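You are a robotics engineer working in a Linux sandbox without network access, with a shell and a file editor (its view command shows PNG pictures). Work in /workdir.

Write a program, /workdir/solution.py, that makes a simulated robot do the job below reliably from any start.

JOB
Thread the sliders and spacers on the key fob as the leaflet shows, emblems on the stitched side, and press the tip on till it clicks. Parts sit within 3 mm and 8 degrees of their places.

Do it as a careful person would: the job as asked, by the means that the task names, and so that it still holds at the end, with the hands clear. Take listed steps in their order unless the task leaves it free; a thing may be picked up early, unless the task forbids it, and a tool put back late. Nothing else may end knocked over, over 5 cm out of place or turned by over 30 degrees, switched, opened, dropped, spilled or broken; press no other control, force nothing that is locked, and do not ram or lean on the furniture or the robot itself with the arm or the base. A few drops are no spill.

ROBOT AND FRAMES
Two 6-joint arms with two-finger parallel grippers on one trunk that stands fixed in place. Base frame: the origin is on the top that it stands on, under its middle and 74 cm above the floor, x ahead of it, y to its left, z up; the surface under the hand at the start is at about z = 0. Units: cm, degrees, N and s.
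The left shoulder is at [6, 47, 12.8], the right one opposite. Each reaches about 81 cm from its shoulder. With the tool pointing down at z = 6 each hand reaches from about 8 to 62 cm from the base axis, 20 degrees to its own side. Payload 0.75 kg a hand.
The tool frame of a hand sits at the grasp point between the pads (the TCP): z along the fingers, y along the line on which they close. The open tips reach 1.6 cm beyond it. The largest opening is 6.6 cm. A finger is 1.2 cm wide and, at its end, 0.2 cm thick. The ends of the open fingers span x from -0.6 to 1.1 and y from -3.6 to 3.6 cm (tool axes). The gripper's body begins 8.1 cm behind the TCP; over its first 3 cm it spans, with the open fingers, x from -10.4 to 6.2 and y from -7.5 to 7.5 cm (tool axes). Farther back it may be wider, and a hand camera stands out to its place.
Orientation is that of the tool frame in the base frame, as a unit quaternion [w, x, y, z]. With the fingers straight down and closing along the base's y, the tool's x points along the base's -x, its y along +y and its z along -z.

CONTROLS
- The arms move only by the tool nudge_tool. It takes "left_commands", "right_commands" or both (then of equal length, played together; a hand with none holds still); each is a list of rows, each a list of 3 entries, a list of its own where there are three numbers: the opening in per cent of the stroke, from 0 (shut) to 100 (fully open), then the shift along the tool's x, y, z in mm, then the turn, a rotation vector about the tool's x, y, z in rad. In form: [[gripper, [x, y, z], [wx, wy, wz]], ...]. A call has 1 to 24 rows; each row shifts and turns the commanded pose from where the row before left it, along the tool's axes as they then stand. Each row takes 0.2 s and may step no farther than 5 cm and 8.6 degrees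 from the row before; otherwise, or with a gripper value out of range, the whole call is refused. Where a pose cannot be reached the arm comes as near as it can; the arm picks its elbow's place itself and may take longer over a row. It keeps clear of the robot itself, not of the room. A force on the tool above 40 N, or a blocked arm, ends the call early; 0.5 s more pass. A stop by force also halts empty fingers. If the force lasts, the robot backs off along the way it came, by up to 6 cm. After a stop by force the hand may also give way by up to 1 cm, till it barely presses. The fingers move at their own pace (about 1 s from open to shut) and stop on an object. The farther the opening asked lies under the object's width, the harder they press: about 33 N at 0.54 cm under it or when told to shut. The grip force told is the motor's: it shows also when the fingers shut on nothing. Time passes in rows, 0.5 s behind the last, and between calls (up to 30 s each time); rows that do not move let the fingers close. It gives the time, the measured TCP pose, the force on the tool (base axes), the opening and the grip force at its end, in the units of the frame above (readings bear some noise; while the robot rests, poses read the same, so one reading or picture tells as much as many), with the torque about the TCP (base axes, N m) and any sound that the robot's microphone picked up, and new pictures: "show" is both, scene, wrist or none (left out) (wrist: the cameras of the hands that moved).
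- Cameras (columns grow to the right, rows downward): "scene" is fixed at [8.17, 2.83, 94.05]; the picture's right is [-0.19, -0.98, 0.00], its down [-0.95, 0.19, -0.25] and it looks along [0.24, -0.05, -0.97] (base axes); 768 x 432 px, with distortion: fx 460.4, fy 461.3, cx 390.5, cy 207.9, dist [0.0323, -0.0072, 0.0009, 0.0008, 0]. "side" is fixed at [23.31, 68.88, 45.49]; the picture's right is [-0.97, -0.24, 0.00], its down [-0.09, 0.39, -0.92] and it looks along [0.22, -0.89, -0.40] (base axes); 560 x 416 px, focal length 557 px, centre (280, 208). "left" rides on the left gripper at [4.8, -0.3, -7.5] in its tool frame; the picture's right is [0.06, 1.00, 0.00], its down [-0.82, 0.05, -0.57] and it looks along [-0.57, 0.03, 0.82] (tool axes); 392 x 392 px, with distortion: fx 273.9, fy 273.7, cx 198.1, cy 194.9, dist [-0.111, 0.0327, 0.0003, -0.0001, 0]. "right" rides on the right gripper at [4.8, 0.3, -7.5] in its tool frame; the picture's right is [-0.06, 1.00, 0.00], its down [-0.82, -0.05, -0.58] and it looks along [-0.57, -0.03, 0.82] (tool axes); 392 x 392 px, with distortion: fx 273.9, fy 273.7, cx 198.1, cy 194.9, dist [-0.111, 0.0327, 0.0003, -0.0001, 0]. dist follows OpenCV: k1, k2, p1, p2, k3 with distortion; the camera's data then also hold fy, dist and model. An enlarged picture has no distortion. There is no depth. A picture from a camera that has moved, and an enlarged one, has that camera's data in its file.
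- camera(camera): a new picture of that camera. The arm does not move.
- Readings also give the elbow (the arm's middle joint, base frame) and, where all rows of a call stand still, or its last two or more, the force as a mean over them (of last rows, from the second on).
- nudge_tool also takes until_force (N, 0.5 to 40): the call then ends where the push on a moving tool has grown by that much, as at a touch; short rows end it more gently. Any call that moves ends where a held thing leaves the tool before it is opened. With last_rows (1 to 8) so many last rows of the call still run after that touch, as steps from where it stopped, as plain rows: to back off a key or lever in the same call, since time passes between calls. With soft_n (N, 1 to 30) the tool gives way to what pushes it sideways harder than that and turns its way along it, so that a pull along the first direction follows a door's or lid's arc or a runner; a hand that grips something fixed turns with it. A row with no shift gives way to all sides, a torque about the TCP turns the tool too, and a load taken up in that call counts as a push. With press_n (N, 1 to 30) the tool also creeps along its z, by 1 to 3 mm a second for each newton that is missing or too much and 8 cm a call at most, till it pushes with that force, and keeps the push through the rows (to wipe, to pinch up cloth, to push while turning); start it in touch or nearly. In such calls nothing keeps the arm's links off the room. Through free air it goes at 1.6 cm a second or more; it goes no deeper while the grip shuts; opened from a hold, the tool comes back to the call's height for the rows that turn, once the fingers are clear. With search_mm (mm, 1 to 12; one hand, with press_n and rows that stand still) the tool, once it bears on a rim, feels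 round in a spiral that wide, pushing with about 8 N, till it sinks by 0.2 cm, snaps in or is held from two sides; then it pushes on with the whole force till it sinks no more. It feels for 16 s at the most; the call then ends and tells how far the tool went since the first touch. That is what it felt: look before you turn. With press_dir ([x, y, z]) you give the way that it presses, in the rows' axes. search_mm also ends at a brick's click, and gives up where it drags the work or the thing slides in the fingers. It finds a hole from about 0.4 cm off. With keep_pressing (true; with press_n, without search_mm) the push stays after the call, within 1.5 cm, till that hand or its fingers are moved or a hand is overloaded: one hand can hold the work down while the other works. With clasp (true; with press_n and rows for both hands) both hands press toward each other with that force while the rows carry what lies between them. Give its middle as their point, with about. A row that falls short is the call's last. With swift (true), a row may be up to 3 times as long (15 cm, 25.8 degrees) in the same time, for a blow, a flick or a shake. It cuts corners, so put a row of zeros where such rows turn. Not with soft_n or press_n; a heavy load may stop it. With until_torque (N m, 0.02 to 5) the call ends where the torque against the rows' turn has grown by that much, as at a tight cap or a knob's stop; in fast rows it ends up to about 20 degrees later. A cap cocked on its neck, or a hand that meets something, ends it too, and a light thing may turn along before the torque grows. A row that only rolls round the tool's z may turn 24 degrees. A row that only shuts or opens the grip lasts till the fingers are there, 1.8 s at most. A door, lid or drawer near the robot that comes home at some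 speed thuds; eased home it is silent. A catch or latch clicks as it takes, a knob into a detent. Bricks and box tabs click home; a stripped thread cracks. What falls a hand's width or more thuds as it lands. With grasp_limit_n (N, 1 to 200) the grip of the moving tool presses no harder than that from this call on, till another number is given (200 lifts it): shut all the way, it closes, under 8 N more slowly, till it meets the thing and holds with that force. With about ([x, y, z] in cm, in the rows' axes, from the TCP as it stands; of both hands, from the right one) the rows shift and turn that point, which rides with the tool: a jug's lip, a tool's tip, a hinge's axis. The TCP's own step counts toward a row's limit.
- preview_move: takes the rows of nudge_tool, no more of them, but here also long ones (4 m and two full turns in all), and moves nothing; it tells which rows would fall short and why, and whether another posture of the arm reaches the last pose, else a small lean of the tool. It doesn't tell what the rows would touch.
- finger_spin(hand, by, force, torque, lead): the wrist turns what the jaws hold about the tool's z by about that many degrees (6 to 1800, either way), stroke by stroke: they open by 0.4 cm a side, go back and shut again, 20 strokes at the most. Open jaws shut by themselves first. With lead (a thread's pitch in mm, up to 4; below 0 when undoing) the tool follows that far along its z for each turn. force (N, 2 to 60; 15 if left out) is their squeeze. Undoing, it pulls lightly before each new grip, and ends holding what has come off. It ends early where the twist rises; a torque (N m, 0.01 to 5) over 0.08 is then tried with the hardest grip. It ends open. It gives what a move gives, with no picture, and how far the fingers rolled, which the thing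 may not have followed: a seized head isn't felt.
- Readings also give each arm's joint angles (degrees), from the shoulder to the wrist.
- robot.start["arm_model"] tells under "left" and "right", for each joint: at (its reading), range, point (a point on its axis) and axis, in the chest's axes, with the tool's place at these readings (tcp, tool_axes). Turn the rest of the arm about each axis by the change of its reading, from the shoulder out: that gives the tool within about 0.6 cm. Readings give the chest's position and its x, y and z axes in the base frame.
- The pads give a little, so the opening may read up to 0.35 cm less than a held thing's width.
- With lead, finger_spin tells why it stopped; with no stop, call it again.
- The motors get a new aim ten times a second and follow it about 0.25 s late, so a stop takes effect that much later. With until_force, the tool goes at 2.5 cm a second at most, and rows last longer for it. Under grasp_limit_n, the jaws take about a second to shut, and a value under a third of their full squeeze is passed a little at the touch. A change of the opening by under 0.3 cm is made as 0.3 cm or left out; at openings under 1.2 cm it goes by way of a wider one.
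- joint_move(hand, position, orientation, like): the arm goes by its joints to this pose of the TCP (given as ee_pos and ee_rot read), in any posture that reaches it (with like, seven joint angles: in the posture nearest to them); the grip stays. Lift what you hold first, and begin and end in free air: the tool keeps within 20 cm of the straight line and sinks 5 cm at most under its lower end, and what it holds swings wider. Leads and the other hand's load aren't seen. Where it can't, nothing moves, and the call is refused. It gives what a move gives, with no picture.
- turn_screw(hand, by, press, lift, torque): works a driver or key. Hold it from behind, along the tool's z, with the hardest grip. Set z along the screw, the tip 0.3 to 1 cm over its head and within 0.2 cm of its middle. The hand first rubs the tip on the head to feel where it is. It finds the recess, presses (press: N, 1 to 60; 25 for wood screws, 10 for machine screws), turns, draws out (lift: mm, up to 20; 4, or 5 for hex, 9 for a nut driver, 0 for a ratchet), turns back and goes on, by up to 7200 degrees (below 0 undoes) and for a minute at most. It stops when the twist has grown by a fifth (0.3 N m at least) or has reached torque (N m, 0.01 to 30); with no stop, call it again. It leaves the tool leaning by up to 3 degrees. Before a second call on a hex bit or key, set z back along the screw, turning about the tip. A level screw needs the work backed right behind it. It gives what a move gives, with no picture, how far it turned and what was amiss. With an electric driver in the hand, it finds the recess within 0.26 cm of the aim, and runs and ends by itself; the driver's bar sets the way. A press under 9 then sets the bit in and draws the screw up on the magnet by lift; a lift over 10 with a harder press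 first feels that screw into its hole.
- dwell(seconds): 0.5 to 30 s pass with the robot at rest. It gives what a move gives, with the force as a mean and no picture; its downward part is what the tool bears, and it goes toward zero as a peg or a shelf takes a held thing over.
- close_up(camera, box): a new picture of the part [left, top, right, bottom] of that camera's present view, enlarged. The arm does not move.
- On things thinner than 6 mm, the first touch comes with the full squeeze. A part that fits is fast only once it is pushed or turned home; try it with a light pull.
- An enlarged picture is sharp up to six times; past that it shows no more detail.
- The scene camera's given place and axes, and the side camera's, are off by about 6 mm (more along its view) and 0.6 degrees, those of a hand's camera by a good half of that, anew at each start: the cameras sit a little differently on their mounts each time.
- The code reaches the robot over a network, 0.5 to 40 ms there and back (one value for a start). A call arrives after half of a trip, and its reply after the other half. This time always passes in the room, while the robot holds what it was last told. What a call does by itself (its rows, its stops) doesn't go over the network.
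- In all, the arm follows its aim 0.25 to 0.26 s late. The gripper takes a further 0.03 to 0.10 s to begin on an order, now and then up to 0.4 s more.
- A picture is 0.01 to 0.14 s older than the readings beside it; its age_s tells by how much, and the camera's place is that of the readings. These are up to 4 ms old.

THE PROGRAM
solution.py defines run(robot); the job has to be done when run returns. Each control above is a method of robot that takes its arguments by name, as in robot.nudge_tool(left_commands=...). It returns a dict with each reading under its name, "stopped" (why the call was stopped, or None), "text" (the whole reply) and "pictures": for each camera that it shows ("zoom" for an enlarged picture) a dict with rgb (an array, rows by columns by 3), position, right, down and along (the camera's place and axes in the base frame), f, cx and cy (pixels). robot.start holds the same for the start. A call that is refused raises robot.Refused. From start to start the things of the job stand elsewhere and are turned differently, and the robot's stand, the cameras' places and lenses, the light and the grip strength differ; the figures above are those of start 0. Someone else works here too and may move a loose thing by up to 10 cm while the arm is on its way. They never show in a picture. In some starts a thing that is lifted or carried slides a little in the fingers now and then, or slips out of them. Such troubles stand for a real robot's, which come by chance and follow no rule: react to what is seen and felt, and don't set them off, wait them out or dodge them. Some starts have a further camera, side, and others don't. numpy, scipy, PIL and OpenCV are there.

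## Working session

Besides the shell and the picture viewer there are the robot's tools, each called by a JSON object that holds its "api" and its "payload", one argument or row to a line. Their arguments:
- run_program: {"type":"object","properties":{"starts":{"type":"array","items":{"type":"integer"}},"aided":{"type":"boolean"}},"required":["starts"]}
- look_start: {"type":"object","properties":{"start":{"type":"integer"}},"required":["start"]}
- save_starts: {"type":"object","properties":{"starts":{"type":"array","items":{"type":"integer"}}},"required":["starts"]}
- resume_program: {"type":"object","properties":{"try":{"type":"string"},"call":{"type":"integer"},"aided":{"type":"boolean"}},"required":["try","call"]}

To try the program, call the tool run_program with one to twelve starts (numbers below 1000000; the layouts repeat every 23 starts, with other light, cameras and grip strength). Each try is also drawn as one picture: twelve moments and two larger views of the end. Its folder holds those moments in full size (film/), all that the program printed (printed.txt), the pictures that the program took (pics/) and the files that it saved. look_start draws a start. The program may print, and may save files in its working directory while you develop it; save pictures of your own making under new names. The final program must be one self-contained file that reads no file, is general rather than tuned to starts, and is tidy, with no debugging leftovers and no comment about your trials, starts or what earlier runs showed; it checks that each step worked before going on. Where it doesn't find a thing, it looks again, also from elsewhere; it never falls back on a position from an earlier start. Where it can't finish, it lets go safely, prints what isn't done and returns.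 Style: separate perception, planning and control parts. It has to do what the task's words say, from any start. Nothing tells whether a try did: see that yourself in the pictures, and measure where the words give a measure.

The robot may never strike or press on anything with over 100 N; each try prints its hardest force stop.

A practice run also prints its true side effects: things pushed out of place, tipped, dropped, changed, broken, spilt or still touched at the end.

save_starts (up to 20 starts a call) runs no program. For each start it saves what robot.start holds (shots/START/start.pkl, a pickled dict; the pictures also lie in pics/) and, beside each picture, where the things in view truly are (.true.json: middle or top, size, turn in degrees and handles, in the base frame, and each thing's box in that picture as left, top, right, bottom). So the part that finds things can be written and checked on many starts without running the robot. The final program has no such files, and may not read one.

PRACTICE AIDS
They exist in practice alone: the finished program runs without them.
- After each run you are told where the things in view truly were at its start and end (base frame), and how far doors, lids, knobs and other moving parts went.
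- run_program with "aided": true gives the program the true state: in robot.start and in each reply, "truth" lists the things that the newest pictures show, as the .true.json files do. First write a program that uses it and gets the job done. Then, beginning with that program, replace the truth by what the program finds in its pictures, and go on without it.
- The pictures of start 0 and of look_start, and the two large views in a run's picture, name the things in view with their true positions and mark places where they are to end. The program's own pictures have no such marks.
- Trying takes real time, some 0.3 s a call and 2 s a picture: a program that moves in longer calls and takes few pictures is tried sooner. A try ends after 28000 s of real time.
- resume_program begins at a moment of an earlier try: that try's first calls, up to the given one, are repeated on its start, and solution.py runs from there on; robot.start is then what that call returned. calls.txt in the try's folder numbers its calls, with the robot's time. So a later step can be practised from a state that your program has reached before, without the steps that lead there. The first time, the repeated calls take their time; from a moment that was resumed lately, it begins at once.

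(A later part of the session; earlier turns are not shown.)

```bash
cd /workdir && cat src/22_parts.py src/23_tracking.py src/30_kinematics.py
```

```text
LEAST_MERIT = 1.5


def silhouette(view, points, margin=0.0):
    """A mask of what a body with these corners covers in the view, grown by so many cm."""
    mask = np.zeros(view.rgb.shape[:2], np.uint8)
    hull = cv2.convexHull(np.int32(np.clip(view.project(points), -1e4, 1e4)))
    cv2.fillConvexPoly(mask, hull, 1)
    width = int(2 * abs(margin) * view.scale(points.mean(axis=0)))
    if width:
        cv2.polylines(mask, [hull], True, int(margin > 0), width)
    return mask > 0


def board_colour(view, bench):
    """The colour in which this camera shows the grey of the board."""
    grid = np.array(list(itertools.product(np.linspace(-0.45, 0.45, 30), repeat=2)))
    pixels = view.project(transform(bench.board, raised(grid * BOARD_SIZE[:2], BOARD_TOP / 2)))
    pixels = np.int32(pixels[view.shows(pixels)])
    colours = view.rgb[pixels[:, 1], pixels[:, 0]] + 1.0
    if len(colours) < 20:
        return np.ones(3)
    colours = colours[colours.sum(axis=1) >= np.median(colours.sum(axis=1))]
    return np.median(colours / colours.mean(axis=1, keepdims=True), axis=0)


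def body_colour(view, solid, covers, grey):
    """Hue and saturation of the most colourful part of a body, which glare has spared."""
    centre = solid.corners.mean(axis=0)
    near = view.around(centre, 2.0, 28)
    rows, columns = np.nonzero(silhouette(near, solid.corners, -0.06))
    spots = near.eye + near.rays(np.c_[columns, rows]) * (near.depth(centre) - 0.5)
    shown = np.ones(len(spots), bool)
    for cover in covers:
        shown &= ~cover.hides(spots, near.eye)
    if shown.sum() < 10:
        return 0.0, 0.0
    colours = near.rgb[rows[shown], columns[shown]].astype(np.float32)
    burnt = np.clip((colours.min(axis=1, keepdims=True) - 215) / 25, 0, 1)
    colours = colours / (grey + burnt * (1 - grey))
    vividness = np.ptp(colours, axis=1) / (colours.max(axis=1) + 60)
    colour = colours[vividness >= np.quantile(vividness, 0.9)].mean(axis=0)
    hue, saturation, _ = cv2.cvtColor(np.float32([[colour / 255]]), cv2.COLOR_RGB2HSV)[0, 0]
    return float(hue), float(saturation)


def colour_misfit(kind, colour):
    """From 0, for the colour of this kind, to 1."""
    hue, saturation = colour
    if kind.hue is None:
        return np.clip((saturation - 0.13) / 0.3, 0, 1)
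    off = abs((hue - kind.hue + 180) % 360 - 180)
    return np.clip(max((off - 14 - 2 / (saturation + 0.05)) / 20, (0.3 - saturation) / 0.45), 0, 1)


def standing_turns(shape):
    """For each face that a shape may stand on, the turns that look different."""
    half, full = np.arange(0, 180, 10) * DEG, np.arange(0, 360, 10) * DEG
    rests = [(np.eye(3), full if shape is TIP else half),
             (rotation(X * 90 * DEG), full if shape is TIP else half),
             (rotation(Y * 90 * DEG), half)]
    if shape is TIP:
        rests.append((rotation(Y * -90 * DEG), half))
    return [[rotation(Z * yaw) @ rest for yaw in yaws] for rest, yaws in rests]


def leaning_turns(shape, rim):
    """For each axis that may lie along the board's edge, the turns of a shape that leans on it."""
    quarters = range(0, 360 if shape is TIP else 180, 90)
    return [[rim[:3, :3] @ rotation(Y * (quarter + tilt) * DEG) @ rotation(Z * yaw * DEG)
             for tilt in range(15, 90, 12)]
            for quarter in quarters for yaw in (0, 90)]


def resting_poses(view, bench, shape, pixel, slack):
    """Groups of the poses in which a shape that is seen about this pixel may be at rest."""
    spot = view.at_height(pixel, 0.7)
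    beyond = bench.beyond_board(spot)
    groups = []
    if bench.beyond_board(view.at_height(pixel, BOARD_TOP + 0.6)) < slack + 0.7:
        groups += [(turns, BOARD_TOP) for turns in standing_turns(shape)]
    if beyond > -slack:
        groups += [(turns, 0.0) for turns in standing_turns(shape)]
    if -slack < beyond < slack + 1.5:
        groups += [(turns, 0.0) for turns in leaning_turns(shape, bench.nearest_rim(spot))]
    return [[frame(turn, view.at_height(pixel, floor - (shape.corners @ turn[2]).min()))
             for turn in turns] for turns, floor in groups]


def leans(pose):
    return np.abs(pose[2, :3]).max() < np.cos(11 * DEG)


def lies_low(shape, pose):
    """Whether a part stands on the table, not on the board."""
    return transform(pose, shape.corners)[:, 2].min() < BOARD_TOP / 2


def unrest(bench, shape, pose):
    """By how many cm a pose is at odds with what should hold the part up."""
    if not lies_low(shape, pose):
        return max(bench.beyond_board(pose[:3, 3]), 0) + 0.6 * leans(pose)
    clearance = bench.board_solid.distance(transform(pose, shape.coarse.points)).min()
    return abs(clearance) + 0.25 if leans(pose) else max(-clearance, 0)


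def with_board(covers, bench, shape, pose):
    return [*covers, bench.board_solid] if lies_low(shape, pose) else covers


class Patch:
    """The surroundings of a spot in a view, with the edges there that are still unexplained."""
    SCALE = 28

    def __init__(self, view, bench, spot, radius, covers):
        self.view = view.around(spot, radius, self.SCALE)
        self.edges, _ = sharp_edges(self.view)
        self.edges[self.trace(BOARD.coarse, bench.board, (), 0.08)] *= 0.5
        for cover in covers:
            self.edges[silhouette(self.view, cover.corners, 0.06)] = 0

    def trace(self, edges, pose, covers, width):
        """A mask of what lies within so many cm of a model's visible edges."""
        line = outline(self.view, edges, pose, covers, margin=-50)
        along = line.normals[:, ::-1] * (1, -1) * edges.step * self.SCALE / 2
        strokes = np.int32(np.stack([line.pixels - along, line.pixels + along], axis=1) * 16)
        mask = np.zeros(self.edges.shape, np.uint8)
        cv2.polylines(mask, list(strokes), False, 1, round(2 * width * self.SCALE) - 1, shift=4)
        return mask > 0

    def merit(self, shape, pose, covers):
        """The length of the edges that a model explains, less a share of those that it lacks."""
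        explained = self.edges[self.trace(shape.fine, pose, covers, 0.08)].sum() / self.SCALE
        found = judge(self.view, shape.fine, pose, covers)
        return explained - 1.0 * found.length * (1 - found.share)


def emblem_share(view, kind, pose, covers):
    """How much of the emblem's outline is matched, or None if its face is not in sight."""
    found = judge(view, kind.emblem.fine, pose, covers)
    facing = unit(view.eye - pose[:3, 3]) @ pose[:3, 2]
    whole = kind.emblem.fine.weights.sum() * kind.emblem.fine.step
    return found.share if facing > 0.25 and found.length > 0.3 * whole else None


def emblem_evidence(view, kind, pose, covers):
    """Positive where the view speaks for the emblem being toward z, negative for the other side."""
    if kind.figure is not None:
        for sign, side in ((1, pose), (-1, pose @ spin(X, np.pi))):
            share = emblem_share(view, kind, side, covers)
            if share is not None:
                return sign * (share - 0.4)
    return 0.0


@dataclass
class Sighting:
    """A reading of something seen as a part of some kind."""
    part: Part
    merit: float
    share: float


def rate(patch, bench, kind, found, covers, colour, slack):
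    """Rates a fitted pose as one of this kind, with the emblem on the side that suits best."""
    covers = with_board(covers, bench, kind.shape, found.pose)
    part = Part(kind, found.pose)
    if kind.figure is not None:
        for pose in (found.pose, found.pose @ spin(X, np.pi)):
            if (emblem_share(patch.view, kind, pose, covers) or 0) > 0.7:
                part = Part(kind, pose, evidence=0.3)
    merit = patch.merit(kind.model if part.evidence else kind.shape, part.pose, covers)
    merit -= 1.0 * (abs(part.pose[2, 2]) < 0.9) * (1 + (not lies_low(kind.shape, part.pose)))
    merit -= 8 * max(unrest(bench, kind.shape, part.pose) - slack, 0)
    return Sighting(part, merit - 8 * colour_misfit(kind, colour), found.share)


def agrees(kind, pose, expected):
    distance, angle = gap(kind.alike(pose, expected), expected)
    return distance < 1.5 and angle < 20 * DEG


def silhouette_gap(view, solid, point):
    """About how many cm beside the line of sight to a point a body lies."""
    hull = cv2.convexHull(np.float32(view.project(solid.corners)))
    return -cv2.pointPolygonTest(hull, tuple(view.project(point)), True) / view.scale(point)


def sight(view, bench, spot, reach, kinds, covers, doubt, grey, expected=None):
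    """For each kind, the best reading of what is seen within so many cm of a spot."""
    covers = [cover for cover in covers if silhouette_gap(view, cover, spot) < reach + 2]
    matcher = Matcher(view, spot, 2.0, reach)
    patch = Patch(view, bench, spot, reach + 2.0, covers)
    slack = 0.15 + doubt[2]
    readings = {kind: [] for kind in kinds}
    for shape in dict.fromkeys(kind.shape for kind in kinds):
        groups = resting_poses(view, bench, shape, view.project(spot), reach)
        for poses in groups + ([] if expected is None else [[expected]]):
            hiding = with_board(covers, bench, shape, poses[0])
            tries = sorted((matcher.slide(shape.coarse, pose, hiding) for pose in poses),
                           key=lambda found: -found[0])
            for _, pose in tries[:2]:
                if unrest(bench, shape, pose) > slack + 0.4:
                    continue
                spread = np.maximum(doubt, [0, 0, 0.1, 0.1, 0.1, 0]) if leans(pose) else doubt
                found = fit(patch.view, shape.fine, pose, spread, 0.15, hiding)
                colour = body_colour(patch.view, shape.solid.at(found.pose), hiding, grey)
                for kind in readings:
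                    if kind.shape is shape and colour_misfit(kind, colour) < 1:
                        readings[kind].append(rate(patch, bench, kind, found, covers, colour, slack))

    def appeal(seen):
        usual = expected is not None and agrees(seen.part.kind, seen.part.pose, expected)
        return seen.merit + 1.5 * usual

    return {kind: max(found, key=appeal) for kind, found in readings.items() if found}


def cornerness(view, mask, scale):
    """High where, within the mask, edges run in more than one direction."""
    slopes = np.array([cv2.Sobel(view.tone, -1, *order) / 8 for order in ((1, 0), (0, 1))])
    strength = (slopes ** 2).sum(axis=(0, 3))
    weight = mask * strength / (strength + 0.03 ** 2) ** 2
    xx, yy, xy = (cv2.GaussianBlur(weight * (slopes[i] * slopes[j]).sum(axis=2), (0, 0), 0.8 * scale)
                  for i, j in ((0, 0), (1, 1), (0, 1)))
    return (xx + yy - np.sqrt((xx - yy) ** 2 + 4 * xy ** 2)) / 2


def find_parts(view, bench, area, kinds, covers, doubt, grey):
    """Finds parts of these kinds, each at most once, in an area and away from the covers."""
    scale = 10
    centre = area.mean(axis=0)
    small = view.around(centre, np.linalg.norm(area - centre, axis=1).max(), scale)
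    shown = view.at_height(rectangle(*view.size - 8) + view.size / 2, centre[2])
    mask = silhouette(small, area) & silhouette(small, shown)
    for cover in covers:
        mask &= ~silhouette(small, cover.corners, 0.4)
    covers, spots = list(covers), []
    for _ in range(len(kinds) + 10):
        corners = cornerness(small, mask, scale)
        peak = np.unravel_index(corners.argmax(), corners.shape)
        if corners[peak] < 0.02:
            break
        spot = small.at_height(peak[::-1], 1.5)
        readings = sight(view, bench, spot, 1.7, LEAFLET_ORDER, covers, doubt, grey)
        best = max(readings.values(), key=lambda seen: seen.merit, default=None)
        if best and best.merit > LEAST_MERIT:
            spots.append(readings)
            covers.append(best.part.solid)
            mask &= ~silhouette(small, covers[-1].corners, 0.4)
        else:
            mask &= ~silhouette(small, box_corners(0.9, spot))
    merits = [[readings[kind].merit if kind in readings else 0.0 for readings in spots]
              + [LEAST_MERIT] * len(kinds) for kind in kinds]
    return [spots[column][kinds[row]].part
            for row, column in zip(*linear_sum_assignment(merits, maximize=True))
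            if column < len(spots)]


def strap_guesses(view, bench):
    """Where the fob may lie, by the largest streaks of brown, as poses of the strap's middle."""
    small = view.around(bench.board[:3, 3], 42, 8)
    colours = np.float32(small.rgb / board_colour(view, bench) / 255)
    hue, saturation, _ = cv2.split(cv2.cvtColor(colours, cv2.COLOR_RGB2HSV))
    mask = (np.abs((hue - 12 + 180) % 360 - 180) < 45) & (saturation > 0.12)
    mask &= ~silhouette(small, LEAFLET.solid.at(bench.leaflet).corners, 1.0)
    mask &= silhouette(small, bench.board_solid.corners, 6.0)
    mask = cv2.morphologyEx(np.uint8(mask), cv2.MORPH_CLOSE, np.ones((3, 3), np.uint8))
    _, labels, stats, _ = cv2.connectedComponentsWithStats(mask)
    guesses = []
    for label in 1 + np.argsort(-stats[1:, cv2.CC_STAT_AREA])[:2]:
        spots = small.at_height(np.argwhere(labels == label)[:, ::-1], BOARD_TOP + HEIGHT / 2)
        centre = spots.mean(axis=0)
        yaw = heading(np.linalg.svd(spots - centre, full_matrices=False)[2][0])
        guesses += [upright(centre, yaw), upright(centre, yaw + np.pi)]
    return guesses


def find_fob(view, bench):
    """Finds the fob, with what has been threaded on it, lying on the board."""
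    shape = bench.fob_shape()
    middle = shift(STRAP_LENGTH / 2)
    searches = [(guess, 6, 4) for guess in strap_guesses(view, bench)]
    if bench.fob is not None:
        searches.append((upright((*(bench.fob @ middle)[:2, 3], BOARD_TOP + HEIGHT / 2),
                                 heading(bench.fob[:3, 0])), 45, 11))
    fits = [Fit(None)]
    for guess, turn, reach in searches:
        matcher = Matcher(view, guess[:3, 3], 13, reach, 8)
        tries = [matcher.slide(shape.coarse, guess @ spin(Z, angle * DEG) @ inverse(middle))
                 for angle in np.arange(-turn, turn + 1, 1.5)]
        pose = max(tries, key=lambda found: found[0])[1]
        fits.append(best_fit(view, shape.fine, jogged(pose, 0.3 * X, 0.25 * Y),
                             [1, 1, 0.03, 0.005, 0.005, 0.1], 0.2))
    return max(fits, key=lambda found: found.support)


RESTING = np.array([0, 0, 0.03, 0.005, 0.005, 0])
LEANING = np.array([0, 0, 0.15, 0.1, 0.1, 0])


def find_fingers(view, opening):
    """Where the fingers are against their nominal place, in a view given in the tool frame."""
    shape = finger_shape(opening)
    starts = [shift(x, y, z) for x, y in itertools.product(np.arange(-0.8, 0.9, 0.2), repeat=2)
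              for z in (-0.35, 0, 0.35)]

    def nearness(pose):
        line = outline(view, shape.coarse, pose)
        offsets, sureness = find_edges(view, line, 0.15 * view.scale(PAD))
        return line.lengths @ (sureness * np.exp(-(offsets / (0.1 * view.scale(PAD))) ** 2))

    starts = sorted(starts, key=nearness)[-6:]
    return best_fit(view, shape.fine, starts, [0.6, 0.6, 0.6, 0.005, 0.005, 0.005], 0.15)


def find_fob_from_above(view, bench, covers):
    """Finds the fob near its known place, in a view whose own pose is far from sure."""
    shape, middle = bench.fob_shape(), shift(FOB_LENGTH / 2)
    matcher = Matcher(view, (bench.fob @ middle)[:3, 3], 11, 4.5, 10)
    tries = [matcher.slide(shape.coarse, bench.fob @ middle @ shift(z=rise) @ spin(Z, turn * DEG)
                           @ inverse(middle), covers)
             for turn in range(-10, 11, 2) for rise in (-1.2, 0, 1.2)]
    poses = [pose for _, pose in sorted(tries, key=lambda found: -found[0])[:5]]
    return best_fit(view, shape.fine, poses, [2, 2, 2, 0.1, 0.1, 0.1], 0.5, covers)


def track(view, shape, pose, doubt, covers, ways):
    """Fits a shape that is expected at this pose, beginning also a little off it."""
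    first = best_fit(view, shape.fine, jogged(pose, *ways), doubt, 0.25, covers)
    return fit(view, shape.fine, first.pose, doubt, 0.06, covers, prior=pose)


def seated(shape, pose):
    """The nearest pose in which a shape stands flat on the board or the table, unless it leans."""
    if leans(pose):
        return pose
    up = max([*pose[:3, :3].T, *-pose[:3, :3].T], key=lambda axis: axis[2])
    turn = swing(up, Z) @ pose[:3, :3]
    floor = 0.0 if lies_low(shape, pose) else BOARD_TOP
    return frame(turn, (*pose[:2, 3], floor - (shape.corners @ turn[2]).min()))


# ======================================================================== kinematics

class Linkage:
    """The geometry of one arm.

    Its joints are the turn of the arm's plane, the upper arm's angle from the vertical, the
    elbow's bend, the forearm's roll, the wrist's bend and the hand's roll.
    """
    LOWEST = np.array([-120, -60, 28, -100, 14, -166]) * DEG
    HIGHEST = np.array([120, 77, 150, 100, 120, 166]) * DEG

    def __init__(self, start, hand):
        model = start["arm_model"][hand]
        shoulder, elbow, wrist = np.array(model["point"])[[1, 3, 5]]
        self.hand = hand
        self.shoulder = shoulder + start["chest position"]
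        self.upper, self.fore, self.tool = np.linalg.norm(
            [elbow - shoulder, wrist - elbow, model["tcp"] - wrist], axis=1)

    def joints(self, poses):
        """The joints for one tool pose or many. Out of reach, the elbow is straight."""
        turn = poses[..., :3, :3]
        wrist = poses[..., :3, 3] - self.tool * turn[..., 2] - self.shoulder
        span = np.linalg.norm(wrist, axis=-1)
        plane = np.arctan2(wrist[..., 1], wrist[..., 0])
        slope = np.arccos(wrist[..., 2] / span)
        at_shoulder, at_wrist = (
            np.arccos(np.clip((near ** 2 + span ** 2 - far ** 2) / (2 * near * span), -1, 1))
            for near, far in ((self.upper, self.fore), (self.fore, self.upper)))
        forearm = Rotation.from_euler("ZY", np.stack([plane, slope + at_wrist], axis=-1)).as_matrix()
        rest = np.swapaxes(forearm, -1, -2) @ turn
        return np.stack([plane, slope - at_shoulder, at_shoulder + at_wrist,
                         np.arctan2(rest[..., 1, 2], rest[..., 0, 2]),
                         np.arccos(np.clip(rest[..., 2, 2], -1, 1)),
                         np.arctan2(rest[..., 2, 1], -rest[..., 2, 0])], axis=-1)

    def pose(self, joints):
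        plane, upper, elbow, roll, bend, twirl = joints
        return (frame(place=self.shoulder) @ spin(Z, plane) @ spin(Y, upper) @ shift(z=self.upper)
                @ spin(Y, elbow) @ shift(z=self.fore) @ spin(Z, roll) @ spin(Y, bend)
                @ spin(Z, twirl) @ shift(z=self.tool))

    def jacobian(self, joints):
        pose, step = self.pose(joints), 1e-4
        return np.array([twist_between(pose, self.pose(joints + step * axis)) / step
                         for axis in np.eye(6)]).T

    def ease(self, poses):
        """How far the joints stay within their comfortable ranges; negative beyond them."""
        joints = self.joints(poses)
        return np.minimum(joints - self.LOWEST, self.HIGHEST - joints).min(axis=-1)


class Calibration:
    """A Kalman filter for the twist by which a hand truly lies off its readings.

    The twist is the sum of a fixed one, that of offsets in the joints, and a local one that
    fades as the arm moves on.
    """
    FIXED = np.repeat([1.2, 2.5 * DEG], 3)
    OFFSETS = np.array([0.4, 0.4, 0.5, 1.2, 1.2, 1.5]) * DEG
    LOCAL = np.repeat([0.18, 0.7 * DEG], 3)

    def __init__(self, linkage, reading):
        self.linkage, self.reading = linkage, reading
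        self.state = np.zeros(18)
        self.spread = np.diag(np.r_[self.FIXED, self.OFFSETS, self.LOCAL] ** 2)

    def slopes(self, reading):
        return np.c_[np.eye(6), self.linkage.jacobian(self.linkage.joints(reading)), np.eye(6)]

    def fading(self, reading):
        way = np.linalg.norm(self.linkage.joints(reading) - self.linkage.joints(self.reading))
        return np.r_[np.ones(12), np.full(6, np.exp(-way / (70 * DEG)))]

    def error(self, reading):
        return self.slopes(reading) @ (self.fading(reading) * self.state)

    def true_pose(self, reading):
        return nudged(reading, self.error(reading))

    def reading_for(self, pose):
        return nudged(pose, -self.error(nudged(pose, -self.error(pose))))

    def move_on(self, reading):
        fading = self.fading(reading)
        self.state, self.spread = fading * self.state, self.spread * np.outer(fading, fading)
        self.spread[12:, 12:] += np.diag((1 - fading[12:] ** 2) * self.LOCAL ** 2 + self.LOCAL ** 2 / 100)
        self.reading = reading

    def bearing(self, point):
        return lever(self.true_pose(self.reading)[:3, 3], point) @ self.slopes(self.reading)

    def doubt(self, point):
        """By what twist a thing at this point may seem to be off, seen from the hand."""
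        bearing = self.bearing(point)
        return np.sqrt(np.diag(bearing @ self.spread @ bearing.T))

    def learn(self, found, believed, spread):
        """Takes in the fit of a thing whose believed pose has this covariance, and amends that."""
        bearing = self.bearing(believed[:3, 3])
        noise = np.linalg.inv(found.information + np.diag(np.repeat([1.0, 0.3], 3) ** -2))
        weight = np.linalg.inv(bearing @ self.spread @ bearing.T + spread + noise)
        surprise = twist_between(found.pose, believed)
        gain = self.spread @ bearing.T @ weight
        self.state = self.state + gain @ surprise
        self.spread = self.spread - gain @ bearing @ self.spread
        return nudged(believed, -spread @ weight @ surprise)
```

```bash
cd /workdir && cat src/40_planning.py src/50_control.py
```

```text
# ======================================================================== planning
#
# A hand leans about the line on which it closes. With a positive lean its camera is low.

LEANS = np.array([-34, -20, 0, 12, 25, 35, 45]) * DEG
THREADING_LEANS = np.array([20, 28, 36]) * DEG
HOLDING_LEANS = np.array([35, 42]) * DEG
HOVER = 3.5
TRAVEL_HEIGHT = 6.0
RUN_UP = 1.5
PARKED = {LEFT: frame(DOWN, (26, 48, 22)), RIGHT: frame(DOWN, (26, -48, 22))}


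def placed(poses, points):
    """Points of the tool frame at each of many poses."""
    return points @ np.swapaxes(poses[:, :3, :3], 1, 2) + poses[:, None, :3, 3]


def shortfall(value, wanted):
    return np.maximum(1 - value / wanted, 0)


def hand_costs(linkage, poses, openings, floor, low, tall, squeeze=0.0):
    """How awkward each pose of a hand is; infinite out of reach or in a collision.

    The fingers may pass close by the low things. The whole hand keeps well clear of the tall.
    """
    ease = linkage.ease(poses)
    costs = np.full(len(poses), np.inf)
    chosen = np.flatnonzero(ease > 0)
    if not len(chosen):
        return costs
    openings = np.broadcast_to(openings, len(poses))[chosen]
    fingers = placed(poses[chosen], FINGER_POINTS + openings[:, None, None] * FINGER_TRAVEL)
    body = placed(poses[chosen], BODY_POINTS)
    finger_room, body_room = np.full(len(chosen), 9.0), body[..., 2].min(axis=1) - floor
    for solid in low:
        near = np.flatnonzero(solid.distance(poses[chosen, :3, 3]) < 14)
        finger_room[near] = np.minimum(finger_room[near], solid.distance(fingers[near]).min(axis=1))
        body_room[near] = np.minimum(body_room[near], solid.distance(body[near]).min(axis=1))
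    for solid in tall:
        body_room = np.minimum(body_room, solid.distance(body).min(axis=1) - 0.8)
        finger_room = np.minimum(finger_room, solid.distance(fingers).min(axis=1) - 0.4)
    cost = (4 * shortfall(finger_room, 0.45) + 3 * shortfall(body_room, 2.2)
            + 2 * shortfall(ease[chosen], 15 * DEG) ** 2)
    costs[chosen] = np.where((finger_room > 0.05 - squeeze) & (body_room > 0.7), cost, np.inf)
    return costs


@dataclass
class Grasp:
    hand: str
    pose: np.ndarray
    width: float
    opening: float
    cost: float

    def relative_to(self, pose):
        return inverse(self.pose) @ pose


def lean_of(pose):
    return np.arctan2(-pose[2, 0], -pose[2, 2])


def pad_pose(closing, lean, pad):
    """The tool pose that closes along this line, leans so, and has its pad point there."""
    down = unit(closing * closing[2] - Z)
    turn = np.c_[np.cross(closing, down), closing, down] @ rotation(-lean * Y)
    return frame(turn, pad - turn @ PAD)


def grasp_pose(shape, pose, closing, lean, along=0.0, aside=0.0):
    """Where the tool is when it grasps a resting shape a little below its middle."""
    corners = transform(pose, shape.corners)
    pad = corners.mean(axis=0) if shape is not TIP else transform(pose, 0.2 * X)
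    pad = pad + along * unit(np.cross(Z, closing)) + aside * closing
    pad[2] = max(pad[2] - 0.15, corners[:, 2].min() + 0.18 + 0.5 * abs(np.sin(lean)))
    return pad_pose(closing, lean, pad)


def floor_under(shape, pose):
    return 0.0 if lies_low(shape, pose) else BOARD_TOP


def turns_to_go(kind, up):
    """How many quarter turns a part that has this side up is from lying flat, emblem up."""
    if kind.figure is None:
        return int(abs(up[2]) < 0.95)
    return 0 if up[2] > 0.95 else 2 if up[2] < -0.95 else 1


def threading_closings(kind, pose):
    """The lines along which the right hand may close, with the hole ahead and the camera behind."""
    if turns_to_go(kind, pose[2, :3]):
        return []
    across = unit(np.cross(Z, pose[:3, 0]))
    return [across] if kind.shape is TIP else [across, -across]


@dataclass
class Move:
    """A part is grasped, and let go with the tool at the release pose, to come to rest."""
    part: Part
    grasp: Grasp
    release: np.ndarray
    rest: np.ndarray
    cost: float


class Planner:
    """Chooses grasps, places and paths from what is known of the bench."""

    def __init__(self, linkages, bench):
        self.linkages, self.bench = linkages, bench

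    def obstacles(self, floor, but=(), fob=True):
        """The low things that a hand above this floor has to mind."""
        bench = self.bench
        low = [part.solid for part in bench.loose if part not in but]
        low += [FOB.solid.at(bench.fob)] if fob else []
        return low + ([bench.board_solid] if floor < BOARD_TOP else [])

    def tall(self, *more):
        known = self.bench.leaflet is not None
        return [LEAFLET.solid.at(self.bench.leaflet), *more] if known else list(more)

    def grasps(self, hand, shape, pose, closings, leans, low, tall, squeeze=0.0):
        """For each line of closing and each lean, the best grasp, if there is one."""
        found = []
        for closing in closings:
            corners = transform(pose, shape.corners)
            width = np.ptp(corners @ closing)
            spare = max(np.ptp(corners @ unit(np.cross(Z, closing))) / 2 - 0.55, 0.15)
            ways = list(itertools.product(
                (0, -spare, spare), ((0.7, 0), (0.45, 0), (0.5, -0.3), (0.5, 0.3), (0.25, 0))))
            poses = np.array([grasp_pose(shape, pose, closing, lean, along, aside)
                              for lean in leans for along, (_, aside) in ways])
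            openings = np.tile([width + 2 * play for _, (play, _) in ways], len(leans))
            costs = hand_costs(self.linkages[hand], poses, openings, floor_under(shape, pose),
                               low, tall, squeeze)
            costs += np.tile([0.8 * (along != 0) + 2 * (0.7 - play) + 1.5 * abs(aside)
                              for along, (play, aside) in ways], len(leans))
            costs[self.linkages[hand].ease(shift(z=TRAVEL_HEIGHT) @ poses) < -4 * DEG] = np.inf
            best = costs.reshape(len(leans), -1).argmin(axis=1) + len(ways) * np.arange(len(leans))
            found += [Grasp(hand, poses[i], width, openings[i], costs[i])
                      for i in best if np.isfinite(costs[i])]
        return sorted(found, key=lambda grasp: grasp.cost)

    def fob_grasp(self, fob, low):
        """How the left hand holds the fob's head, leaning away from the strap."""
        found = self.grasps(LEFT, HEAD, fob, [-unit(np.cross(Z, fob[:3, 0]))], HOLDING_LEANS,
                            low, self.tall())
        return min(found, key=lambda grasp: grasp.cost - 3 * lean_of(grasp.pose), default=None)

    def threading_poses(self, fob):
        """Where the right hand goes when it threads a part."""
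        closing = unit(np.cross(Z, fob[:3, 0]))
        return np.array([grasp_pose(SLIDER, fob @ shift(x), closing, lean)
                         for lean in THREADING_LEANS[[0, -1]] for x in (-3.0, -1.0, 0.5, 2.0)])

    def holding_solids(self):
        grasp = self.fob_grasp(self.bench.fob, [])
        return hand_solids(grasp.pose, HEAD_WIDTH) if grasp else []

    def lane(self, fob):
        """The room on the board that the fingers of both hands need about the fob."""
        return Solid.around(box_corners((11.4, 2.9, 3), (6.6, 0, 0))).at(fob)

    def in_the_lane(self, fob):
        lane = self.lane(fob)
        return [part for part in self.bench.loose if lane.distance(part.solid.corners).min() < 0]

    def threading_grasp(self, part, holding):
        """The best grasp from which the right hand can thread a part, if there is one."""
        floor = floor_under(part.kind.shape, part.pose)
        found = self.grasps(RIGHT, part.kind.shape, part.pose,
                            threading_closings(part.kind, part.pose), THREADING_LEANS,
                            self.obstacles(floor, [part]), self.tall(*holding))
        for grasp in found:
            grasp.cost += 2 * abs(lean_of(grasp.pose) - THREADING_LEANS[1])
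            grasp.cost += 0.1 * abs(self.linkages[RIGHT].joints(grasp.pose)[5])
        return min((grasp for grasp in found if grasp.cost < 2.5),
                   key=lambda grasp: grasp.cost, default=None)

    def any_grasps(self, part, low, squeeze=0.0):
        axes = [axis for axis in part.pose[:3, :3].T if abs(axis[2]) < 0.35]
        closings = axes + [-axis for axis in axes]
        return [grasp for hand in self.linkages
                for grasp in self.grasps(hand, part.kind.shape, part.pose, closings, LEANS,
                                         low, self.tall(), squeeze)]

    def free_spots(self, part):
        """Spots on the board with room to put a part down and take it again, and their costs."""
        bench = self.bench
        grid = itertools.product(np.arange(-11.25, 12, 2.5), np.arange(-27, 28, 2.0))
        spots = transform(bench.board, raised(np.array(list(grid)), BOARD_TOP / 2))
        room = np.full(len(spots), 9.0)
        for other in bench.loose:
            if other is not part:
                room = np.minimum(room, np.linalg.norm((spots - other.place)[:, :2], axis=1))
        costs = 8 * shortfall(room, 4.4) + 0.03 * np.linalg.norm(spots - bench.fob[:3, 3], axis=1)
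        free = (room > 3.2) & (self.lane(bench.fob).distance(spots + Z) > 1.7)
        return spots[free], costs[free]

    def next_step_costs(self, kind, rests, holding):
        """How awkward it is to go on with a part from each of these poses."""
        first = rests[0]
        poses = []
        if not turns_to_go(kind, first[2, :3]):
            hands, tall = [RIGHT], self.tall(*holding)
            poses = [grasp_pose(kind.shape, first, closing, THREADING_LEANS[1])
                     for closing in threading_closings(kind, first)]
        else:
            hands, tall = list(self.linkages), self.tall()
            level = first[:3, 2] if abs(first[2, 2]) < 0.5 else first[:3, 0]
            closing = unit(np.cross(level, Z))
            poses = [grasp_pose(kind.shape, first, closing, LEANS[-1])]
        costs = [hand_costs(self.linkages[hand], rests @ inverse(first) @ pose, WIDTH + 1.4,
                            BOARD_TOP, [], tall) for hand in hands for pose in poses]
        return np.minimum(np.min(costs, axis=0), 6.0)

    def landings(self, part, held):
        """The ways to put down a part so held: turns to go, lean at release and lean at rest."""
        half = np.ptp(part.kind.shape.corners, axis=0) / 2
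        found = []
        for up in np.vstack([np.eye(3), -np.eye(3)]):
            in_tool = held[:3, :3] @ up
            if abs(in_tool[1]) > 0.3:
                continue
            exact = np.arctan2(-in_tool[0], -in_tool[2])
            lean = np.clip(exact, LEANS[0], LEANS[-1])
            tipping = np.arctan2(np.abs(np.cross(held[1, :3], up)) @ half, np.abs(up) @ half)
            if abs(exact - lean) < 0.55 * tipping:
                found.append((turns_to_go(part.kind, up), lean, exact))
        return found

    def placement(self, part, grasp, held, holding):
        """The best place to put down a part that is held so, turned as far as helps."""
        landings = self.landings(part, held)
        spots, spot_costs = self.free_spots(part)
        if not landings or not len(spots):
            return None
        turns, lean, exact = min(landings, key=lambda way: (way[0], abs(way[1] - way[2])))
        linkage = self.linkages[grasp.hand]
        shape = part.kind.shape

        def on_board(lean):
            tool = frame(DOWN) @ spin(Y, -lean)
            lowest = min(transform(tool @ held, shape.corners)[:, 2].min(),
                         transform(tool, FINGER_POINTS)[:, 2].min())
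            return shift(*-(tool @ held)[:2, 3], -lowest) @ tool

        yaws = np.arange(0, 360, 30) * DEG
        places = np.tile([spin(Z, yaw) for yaw in yaws], (len(spots), 1, 1))
        places[:, :3, 3] = np.repeat(spots, len(yaws), axis=0)
        releases, rests = places @ on_board(lean), places @ on_board(exact) @ held
        costs = np.repeat(spot_costs, len(yaws)) + 2 * shortfall(linkage.ease(releases), 15 * DEG)
        costs += 0.15 * np.abs(linkage.joints(releases)[:, 5] - linkage.joints(grasp.pose)[5])
        costs[linkage.ease(releases) < 0] = np.inf
        far = np.linalg.norm(places[:, :2, 3] - self.linkages[RIGHT].shoulder[:2], axis=1) - 55
        chosen = np.argsort(costs + 0.5 * (turns == 0) * far.clip(0, 20))[:300]
        costs = costs[chosen] + self.next_step_costs(part.kind, rests[chosen], holding)
        costs += hand_costs(linkage, releases[chosen], grasp.width + 1.0, BOARD_TOP,
                            self.obstacles(BOARD_TOP, [part]), self.tall())
        best = costs.argmin()
        cost = costs[best] + grasp.cost + 9 * turns + 4 * abs(exact - lean) + 0.5 * abs(lean)
        if not np.isfinite(cost):
            return None
        return Move(part, grasp, releases[chosen[best]], rests[chosen[best]], cost)

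    def move(self, part):
        """A move that brings a part, or a neighbour that is in its way, nearer to being threaded."""
        floor = floor_under(part.kind.shape, part.pose)
        found = self.any_grasps(part, self.obstacles(floor, [part]))
        if not found:
            neighbours = [other for other in self.bench.loose if other is not part
                          and np.linalg.norm(other.place - part.place) < 4.5]
            for other in neighbours:
                low = self.obstacles(floor_under(other.kind.shape, other.pose), [other])
                if self.any_grasps(other, low):
                    return self.move(other)
            found = self.any_grasps(part, self.obstacles(floor, [part]), squeeze=0.4)

        def promise(grasp):
            ways = self.landings(part, grasp.relative_to(part.pose))
            return grasp.cost + min((9 * turns + 4 * abs(exact - lean) + 0.5 * abs(lean)
                                     for turns, lean, exact in ways), default=np.inf)

        holding, best = self.holding_solids(), None
        for grasp in sorted(found, key=promise)[:16]:
            if best and promise(grasp) > best.cost - 1.0:
                break
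            move = self.placement(part, grasp, grasp.relative_to(part.pose), holding)
            if move and (best is None or move.cost < best.cost):
                best = move
        return best

    def vantage(self, hand, point, distance, closings):
        """A pose from which the hand's camera looks steeply at a point that far beyond the fingers."""
        leans = np.repeat(LEANS[:5], len(closings))
        poses = np.array([pad_pose(closing, lean, point) @ shift(*-distance * SIGHT)
                          for closing, lean in zip(itertools.cycle(closings), leans)])
        costs = hand_costs(self.linkages[hand], poses, STROKE, BOARD_TOP + 3, [], self.tall())
        costs += np.abs(leans + 10 * DEG)
        return poses[costs.argmin()] if np.isfinite(costs.min()) else None

    def sweep(self, hand, start, end):
        """Poses on a straight line, turning as the joints would."""
        linkage = self.linkages[hand]
        first, last = linkage.joints(start), linkage.joints(end)
        count = int(max(gap(start, end)[0] / 3.5, np.abs(last - first).max() / (7.5 * DEG))) + 1
        poses = []
        for share in np.arange(1, count + 1) / count:
            turn = linkage.pose(first + share * (last - first))[:3, :3]
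            pad = (1 - share) * transform(start, PAD) + share * transform(end, PAD)
            poses.append(frame(turn, pad - turn @ PAD))
        return poses[:-1] + [end]

    def route(self, hand, start, end, opening, tall):
        """A path from above one pose to above another, round the tall things."""
        def aloft(pose, height):
            return shift(z=max(height - transform(pose, PAD)[2], 0)) @ pose

        linkage = self.linkages[hand]
        home = unit((linkage.shoulder - (start[:3, 3] + end[:3, 3]) / 2) * (1, 1, 0))
        best = np.inf, None
        for height, back in itertools.product((TRAVEL_HEIGHT, TRAVEL_HEIGHT + 6),
                                              (0 * X, 6 * home, -6 * X, 12 * home)):
            ends = [aloft(start, height), aloft(end, height)]
            stops = [ends[0], *(shift(*back) @ pose for pose in ends), ends[1]]
            across = [pose for pair in zip(stops, stops[1:]) if gap(*pair) > (1e-6, 1e-6)
                      for pose in self.sweep(hand, *pair)]
            poses = np.array([ends[0], *across])
            points = placed(poses, np.vstack([BODY_POINTS, FINGER_POINTS + opening * FINGER_TRAVEL]))
            room = np.min([solid.distance(points).min(axis=1) for solid in tall], axis=0)
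            cost = shortfall(room.min(), np.clip(min(room[0], room[-1]), 0.5, 3.0))
            cost += 10 * max(min(linkage.ease(poses[[0, -1]]).min(), 0) - linkage.ease(poses).min(), 0)
            if cost < best[0] - 0.1:
                best = cost, list(poses)
            if cost < 0.15:
                break
        return best[1]


# ======================================================================== control

ROUGH, FINE = np.eye(3) / 0.4, np.eye(3) / 0.13
FIRM_GRIP, LIGHT_GRIP = 200, 6


class Arm:
    """Brings the readings of one arm to given poses, in spite of sag and friction.

    Friction keeps a joint from following a share of what it is asked, up to its trail. Its sag
    changes slowly, and is learnt from where it comes to rest.
    """
    STICK = np.array([0.75, 0.97, 0.85, 0.77, 0.75, 0.55])
    TRAIL = np.array([0.16, 0.68, 0.45, 0.19, 0.24, 0.21]) * DEG

    def __init__(self, robot, name):
        self.robot, self.name = robot, name
        self.linkage = Linkage(robot.start, name)
        self.note(robot.start)
        self.aim, self.sag, self.grip = self.reading, np.zeros(6), 100.0

    def note(self, reply):
        turn = Rotation.from_quat(np.roll(reply[f"{self.name}_ee_rot"], -1)).as_matrix()
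        self.reading = frame(turn, reply[f"{self.name}_ee_pos"])
        self.opening = reply[f"{self.name}_opening"]

    @property
    def joints(self):
        return self.linkage.joints(self.reading)

    def rest(self, joints, aim):
        """Where joints come to rest that are drawn toward these aims."""
        goal = aim + self.sag
        return goal - np.clip(self.STICK * (goal - joints), -self.TRAIL, self.TRAIL)

    def rows(self, aim):
        """The rows that lead on to an aim, which is then taken as commanded."""
        start, twist = self.aim, twist_between(self.aim, aim)
        count = int(max(np.divide(gap(start, aim), (4.8, 8.2 * DEG)))) + 1
        rows = []
        for share in np.arange(1, count + 1) / count:
            following = nudged(start, share * twist)
            step = inverse(self.aim) @ following
            rows.append([self.grip, (10 * step[:3, 3]).tolist(), rotation_vector(step[:3, :3]).tolist()])
            self.aim = following
        return rows

    def send(self, aims, **options):
        """Plays the aims, and gives what the robot said."""
        rows = [row for aim in aims for row in self.rows(aim)]
        said = ""
        for first in range(0, len(rows), 24):
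            reply = self.robot.nudge_tool(**{f"{self.name}_commands": rows[first:first + 24]}, **options)
            self.note(reply)
            said += reply["text"]
            if reply["stopped"]:
                self.aim = self.linkage.pose(self.joints - self.sag)
                raise Stopped(f"the {self.name} arm was stopped: {reply['stopped']}", said)
        return said

    def play(self, aims):
        """Plays the aims in free air, and learns the sag from the outcome."""
        start = expected = self.joints
        for aim in self.linkage.joints(np.array(aims)):
            expected = self.rest(expected, aim)
        self.send(aims)
        self.sag += np.clip(np.abs(expected - start) / DEG, 0.2, 0.8) * (self.joints - expected)

    def follow(self, readings):
        """Goes through these readings, with each joint aimed ahead by its trail."""
        path = self.linkage.joints(np.array(readings))
        steps = np.diff(path, axis=0, prepend=[self.joints])
        leads = np.clip(steps * self.STICK / (1 - self.STICK), -self.TRAIL, self.TRAIL)
        self.play([self.linkage.pose(joints) for joints in path + leads - self.sag])

    def shift_for(self, way, weights):
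        """The shift of the aim that moves the pad this way. Turns are too coarse for fine work."""
        joints, aim = self.joints, self.linkage.joints(self.aim)
        jacobian = self.linkage.jacobian(joints)
        to_joints = np.linalg.inv(jacobian)[:, :3]
        to_pad = (lever(self.reading[:3, 3], transform(self.reading, PAD)) @ jacobian)[:3]

        def misses(step):
            moved = to_pad @ (self.rest(joints, aim + to_joints @ step) - joints)
            return np.r_[weights @ (moved - way), 0.03 * np.linalg.norm(weights, 2) * step]

        return shift(*least_squares(misses, way, diff_step=0.05).x)

    def miss(self, target):
        return transform(target, PAD) - transform(self.reading, PAD)

    def trim(self, target, weights):
        self.play([self.shift_for(self.miss(target), weights) @ self.aim])

    def set_grip(self, opening, **options):
        self.grip = float(np.clip(100 * opening / STROKE, 0, 100))
        return self.send([self.aim] * 2, **options)


class Hand:
    """An arm with its camera, which moves and looks in the frame of the bench."""

    def __init__(self, robot, name):
        self.robot, self.name = robot, name
        self.arm = Arm(robot, name)
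        self.calibration = Calibration(self.arm.linkage, self.arm.reading)
        self.lens = View.of(robot.start["pictures"][name])
        self.nominal_mount = self.mount = inverse(self.arm.reading) @ self.lens.pose
        self.grey = np.ones(3)
        self.part = self.held = None

    @property
    def pose(self):
        return self.calibration.true_pose(self.arm.reading)

    @property
    def fingers(self):
        return finger_solids(self.pose, self.arm.opening)

    def look(self, points):
        """An enlarged view of these points."""
        whole = View(self.lens.rgb, self.pose @ self.mount, self.lens.focal, self.lens.centre)
        pixels = np.clip(whole.project(points), 0, whole.size)
        half = int(np.clip(np.ptp(pixels, axis=0).max() / 2, whole.size[0] / 12, whole.size[0] / 2))
        centre = np.clip((pixels.min(axis=0) + pixels.max(axis=0)) / 2, half, whole.size - half)
        box = [int(side) for side in (*centre - half, *centre + half)]
        view = View.of(self.robot.close_up(camera=self.name, box=box)["pictures"]["zoom"])
        self.arm.reading = view.pose @ inverse(self.nominal_mount)
        self.calibration.move_on(self.arm.reading)
        return self.placed(view)

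    def placed(self, view):
        return View(view.rgb, self.pose @ self.mount, view.focal, view.centre)

    def in_tool(self, view):
        return View(view.rgb, self.mount, view.focal, view.centre)

    def learn_mount(self):
        """Finds how the camera sits on the hand from where it sees the fingers."""
        self.arm.set_grip(4.1)
        view = self.look(transform(self.pose, box_corners((1.5, 3.4, 0), PAD - Z)))
        found = find_fingers(self.in_tool(view), self.arm.opening)
        if found.share > 0.75:
            self.mount = inverse(found.pose) @ self.mount
        return found.share > 0.75

    def follow(self, poses):
        self.arm.follow([self.calibration.reading_for(pose) for pose in poses])

    def move(self, pose, step=0.8):
        """Goes straight to a pose."""
        start = self.pose
        count = int(max(np.divide(gap(start, pose), (step, 4 * DEG)))) + 1
        twist = twist_between(start, pose)
        self.follow([nudged(start, twist * (i + 1) / count) for i in range(count)])

    def settle(self, pose, weights=FINE, tries=3):
        """Shifts the hand till its pad is where this pose has it. Weights are inverse tolerances."""
        target = self.calibration.reading_for(pose)
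        for _ in range(tries):
            if np.linalg.norm(weights @ self.arm.miss(target)) > 1:
                self.arm.trim(target, weights)

    def go(self, pose, weights=FINE):
        self.move(pose)
        self.settle(pose, weights)

    def close(self, width, force=FIRM_GRIP):
        """Shuts the fingers, and tells whether they hold something this wide."""
        self.arm.set_grip(0, grasp_limit_n=force)
        return self.holds(width)

    def holds(self, width):
        return width - 0.45 < self.arm.opening < width + 0.2


class Overhead:
    """The scene camera, whose pose is set right by the board that it first sees."""

    def __init__(self, robot):
        self.robot = robot
        self.size = robot.start["pictures"]["scene"]["rgb"].shape[1::-1]
        self.pose = None

    def look(self, box):
        view = View.of(self.robot.close_up(camera="scene", box=box)["pictures"]["zoom"])
        return view if self.pose is None else View(view.rgb, self.pose, view.focal, view.centre)

    def survey(self, bench):
        """Finds the board and the leaflet, and gives a sharp view of all about the board."""
        overview = self.look([0, 0, *self.size])
        board = find_large(overview, BOARD, shift(35, 0, BOARD_TOP / 2), 36, 22)
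        if board.share < 0.3:
            raise Trouble("the board is not in sight")
        boxes = tile_boxes(overview, work_area(board.pose), 5)
        view = stitched(overview, [self.look(box) for box in boxes])
        if self.pose is None:
            view, bench.board = levelled(view, refit_board(view, board.pose).pose)
            self.pose = overview.pose = view.pose
        else:
            bench.board = fit(view, BOARD.fine, seated(BOARD, board.pose), FLAT_DOUBT, 0.8).pose
        guess = shift(bench.board[0, 3] + 20, bench.board[1, 3])
        bench.leaflet = find_large(overview, LEAFLET, guess, 30, 20).pose
        return view
```

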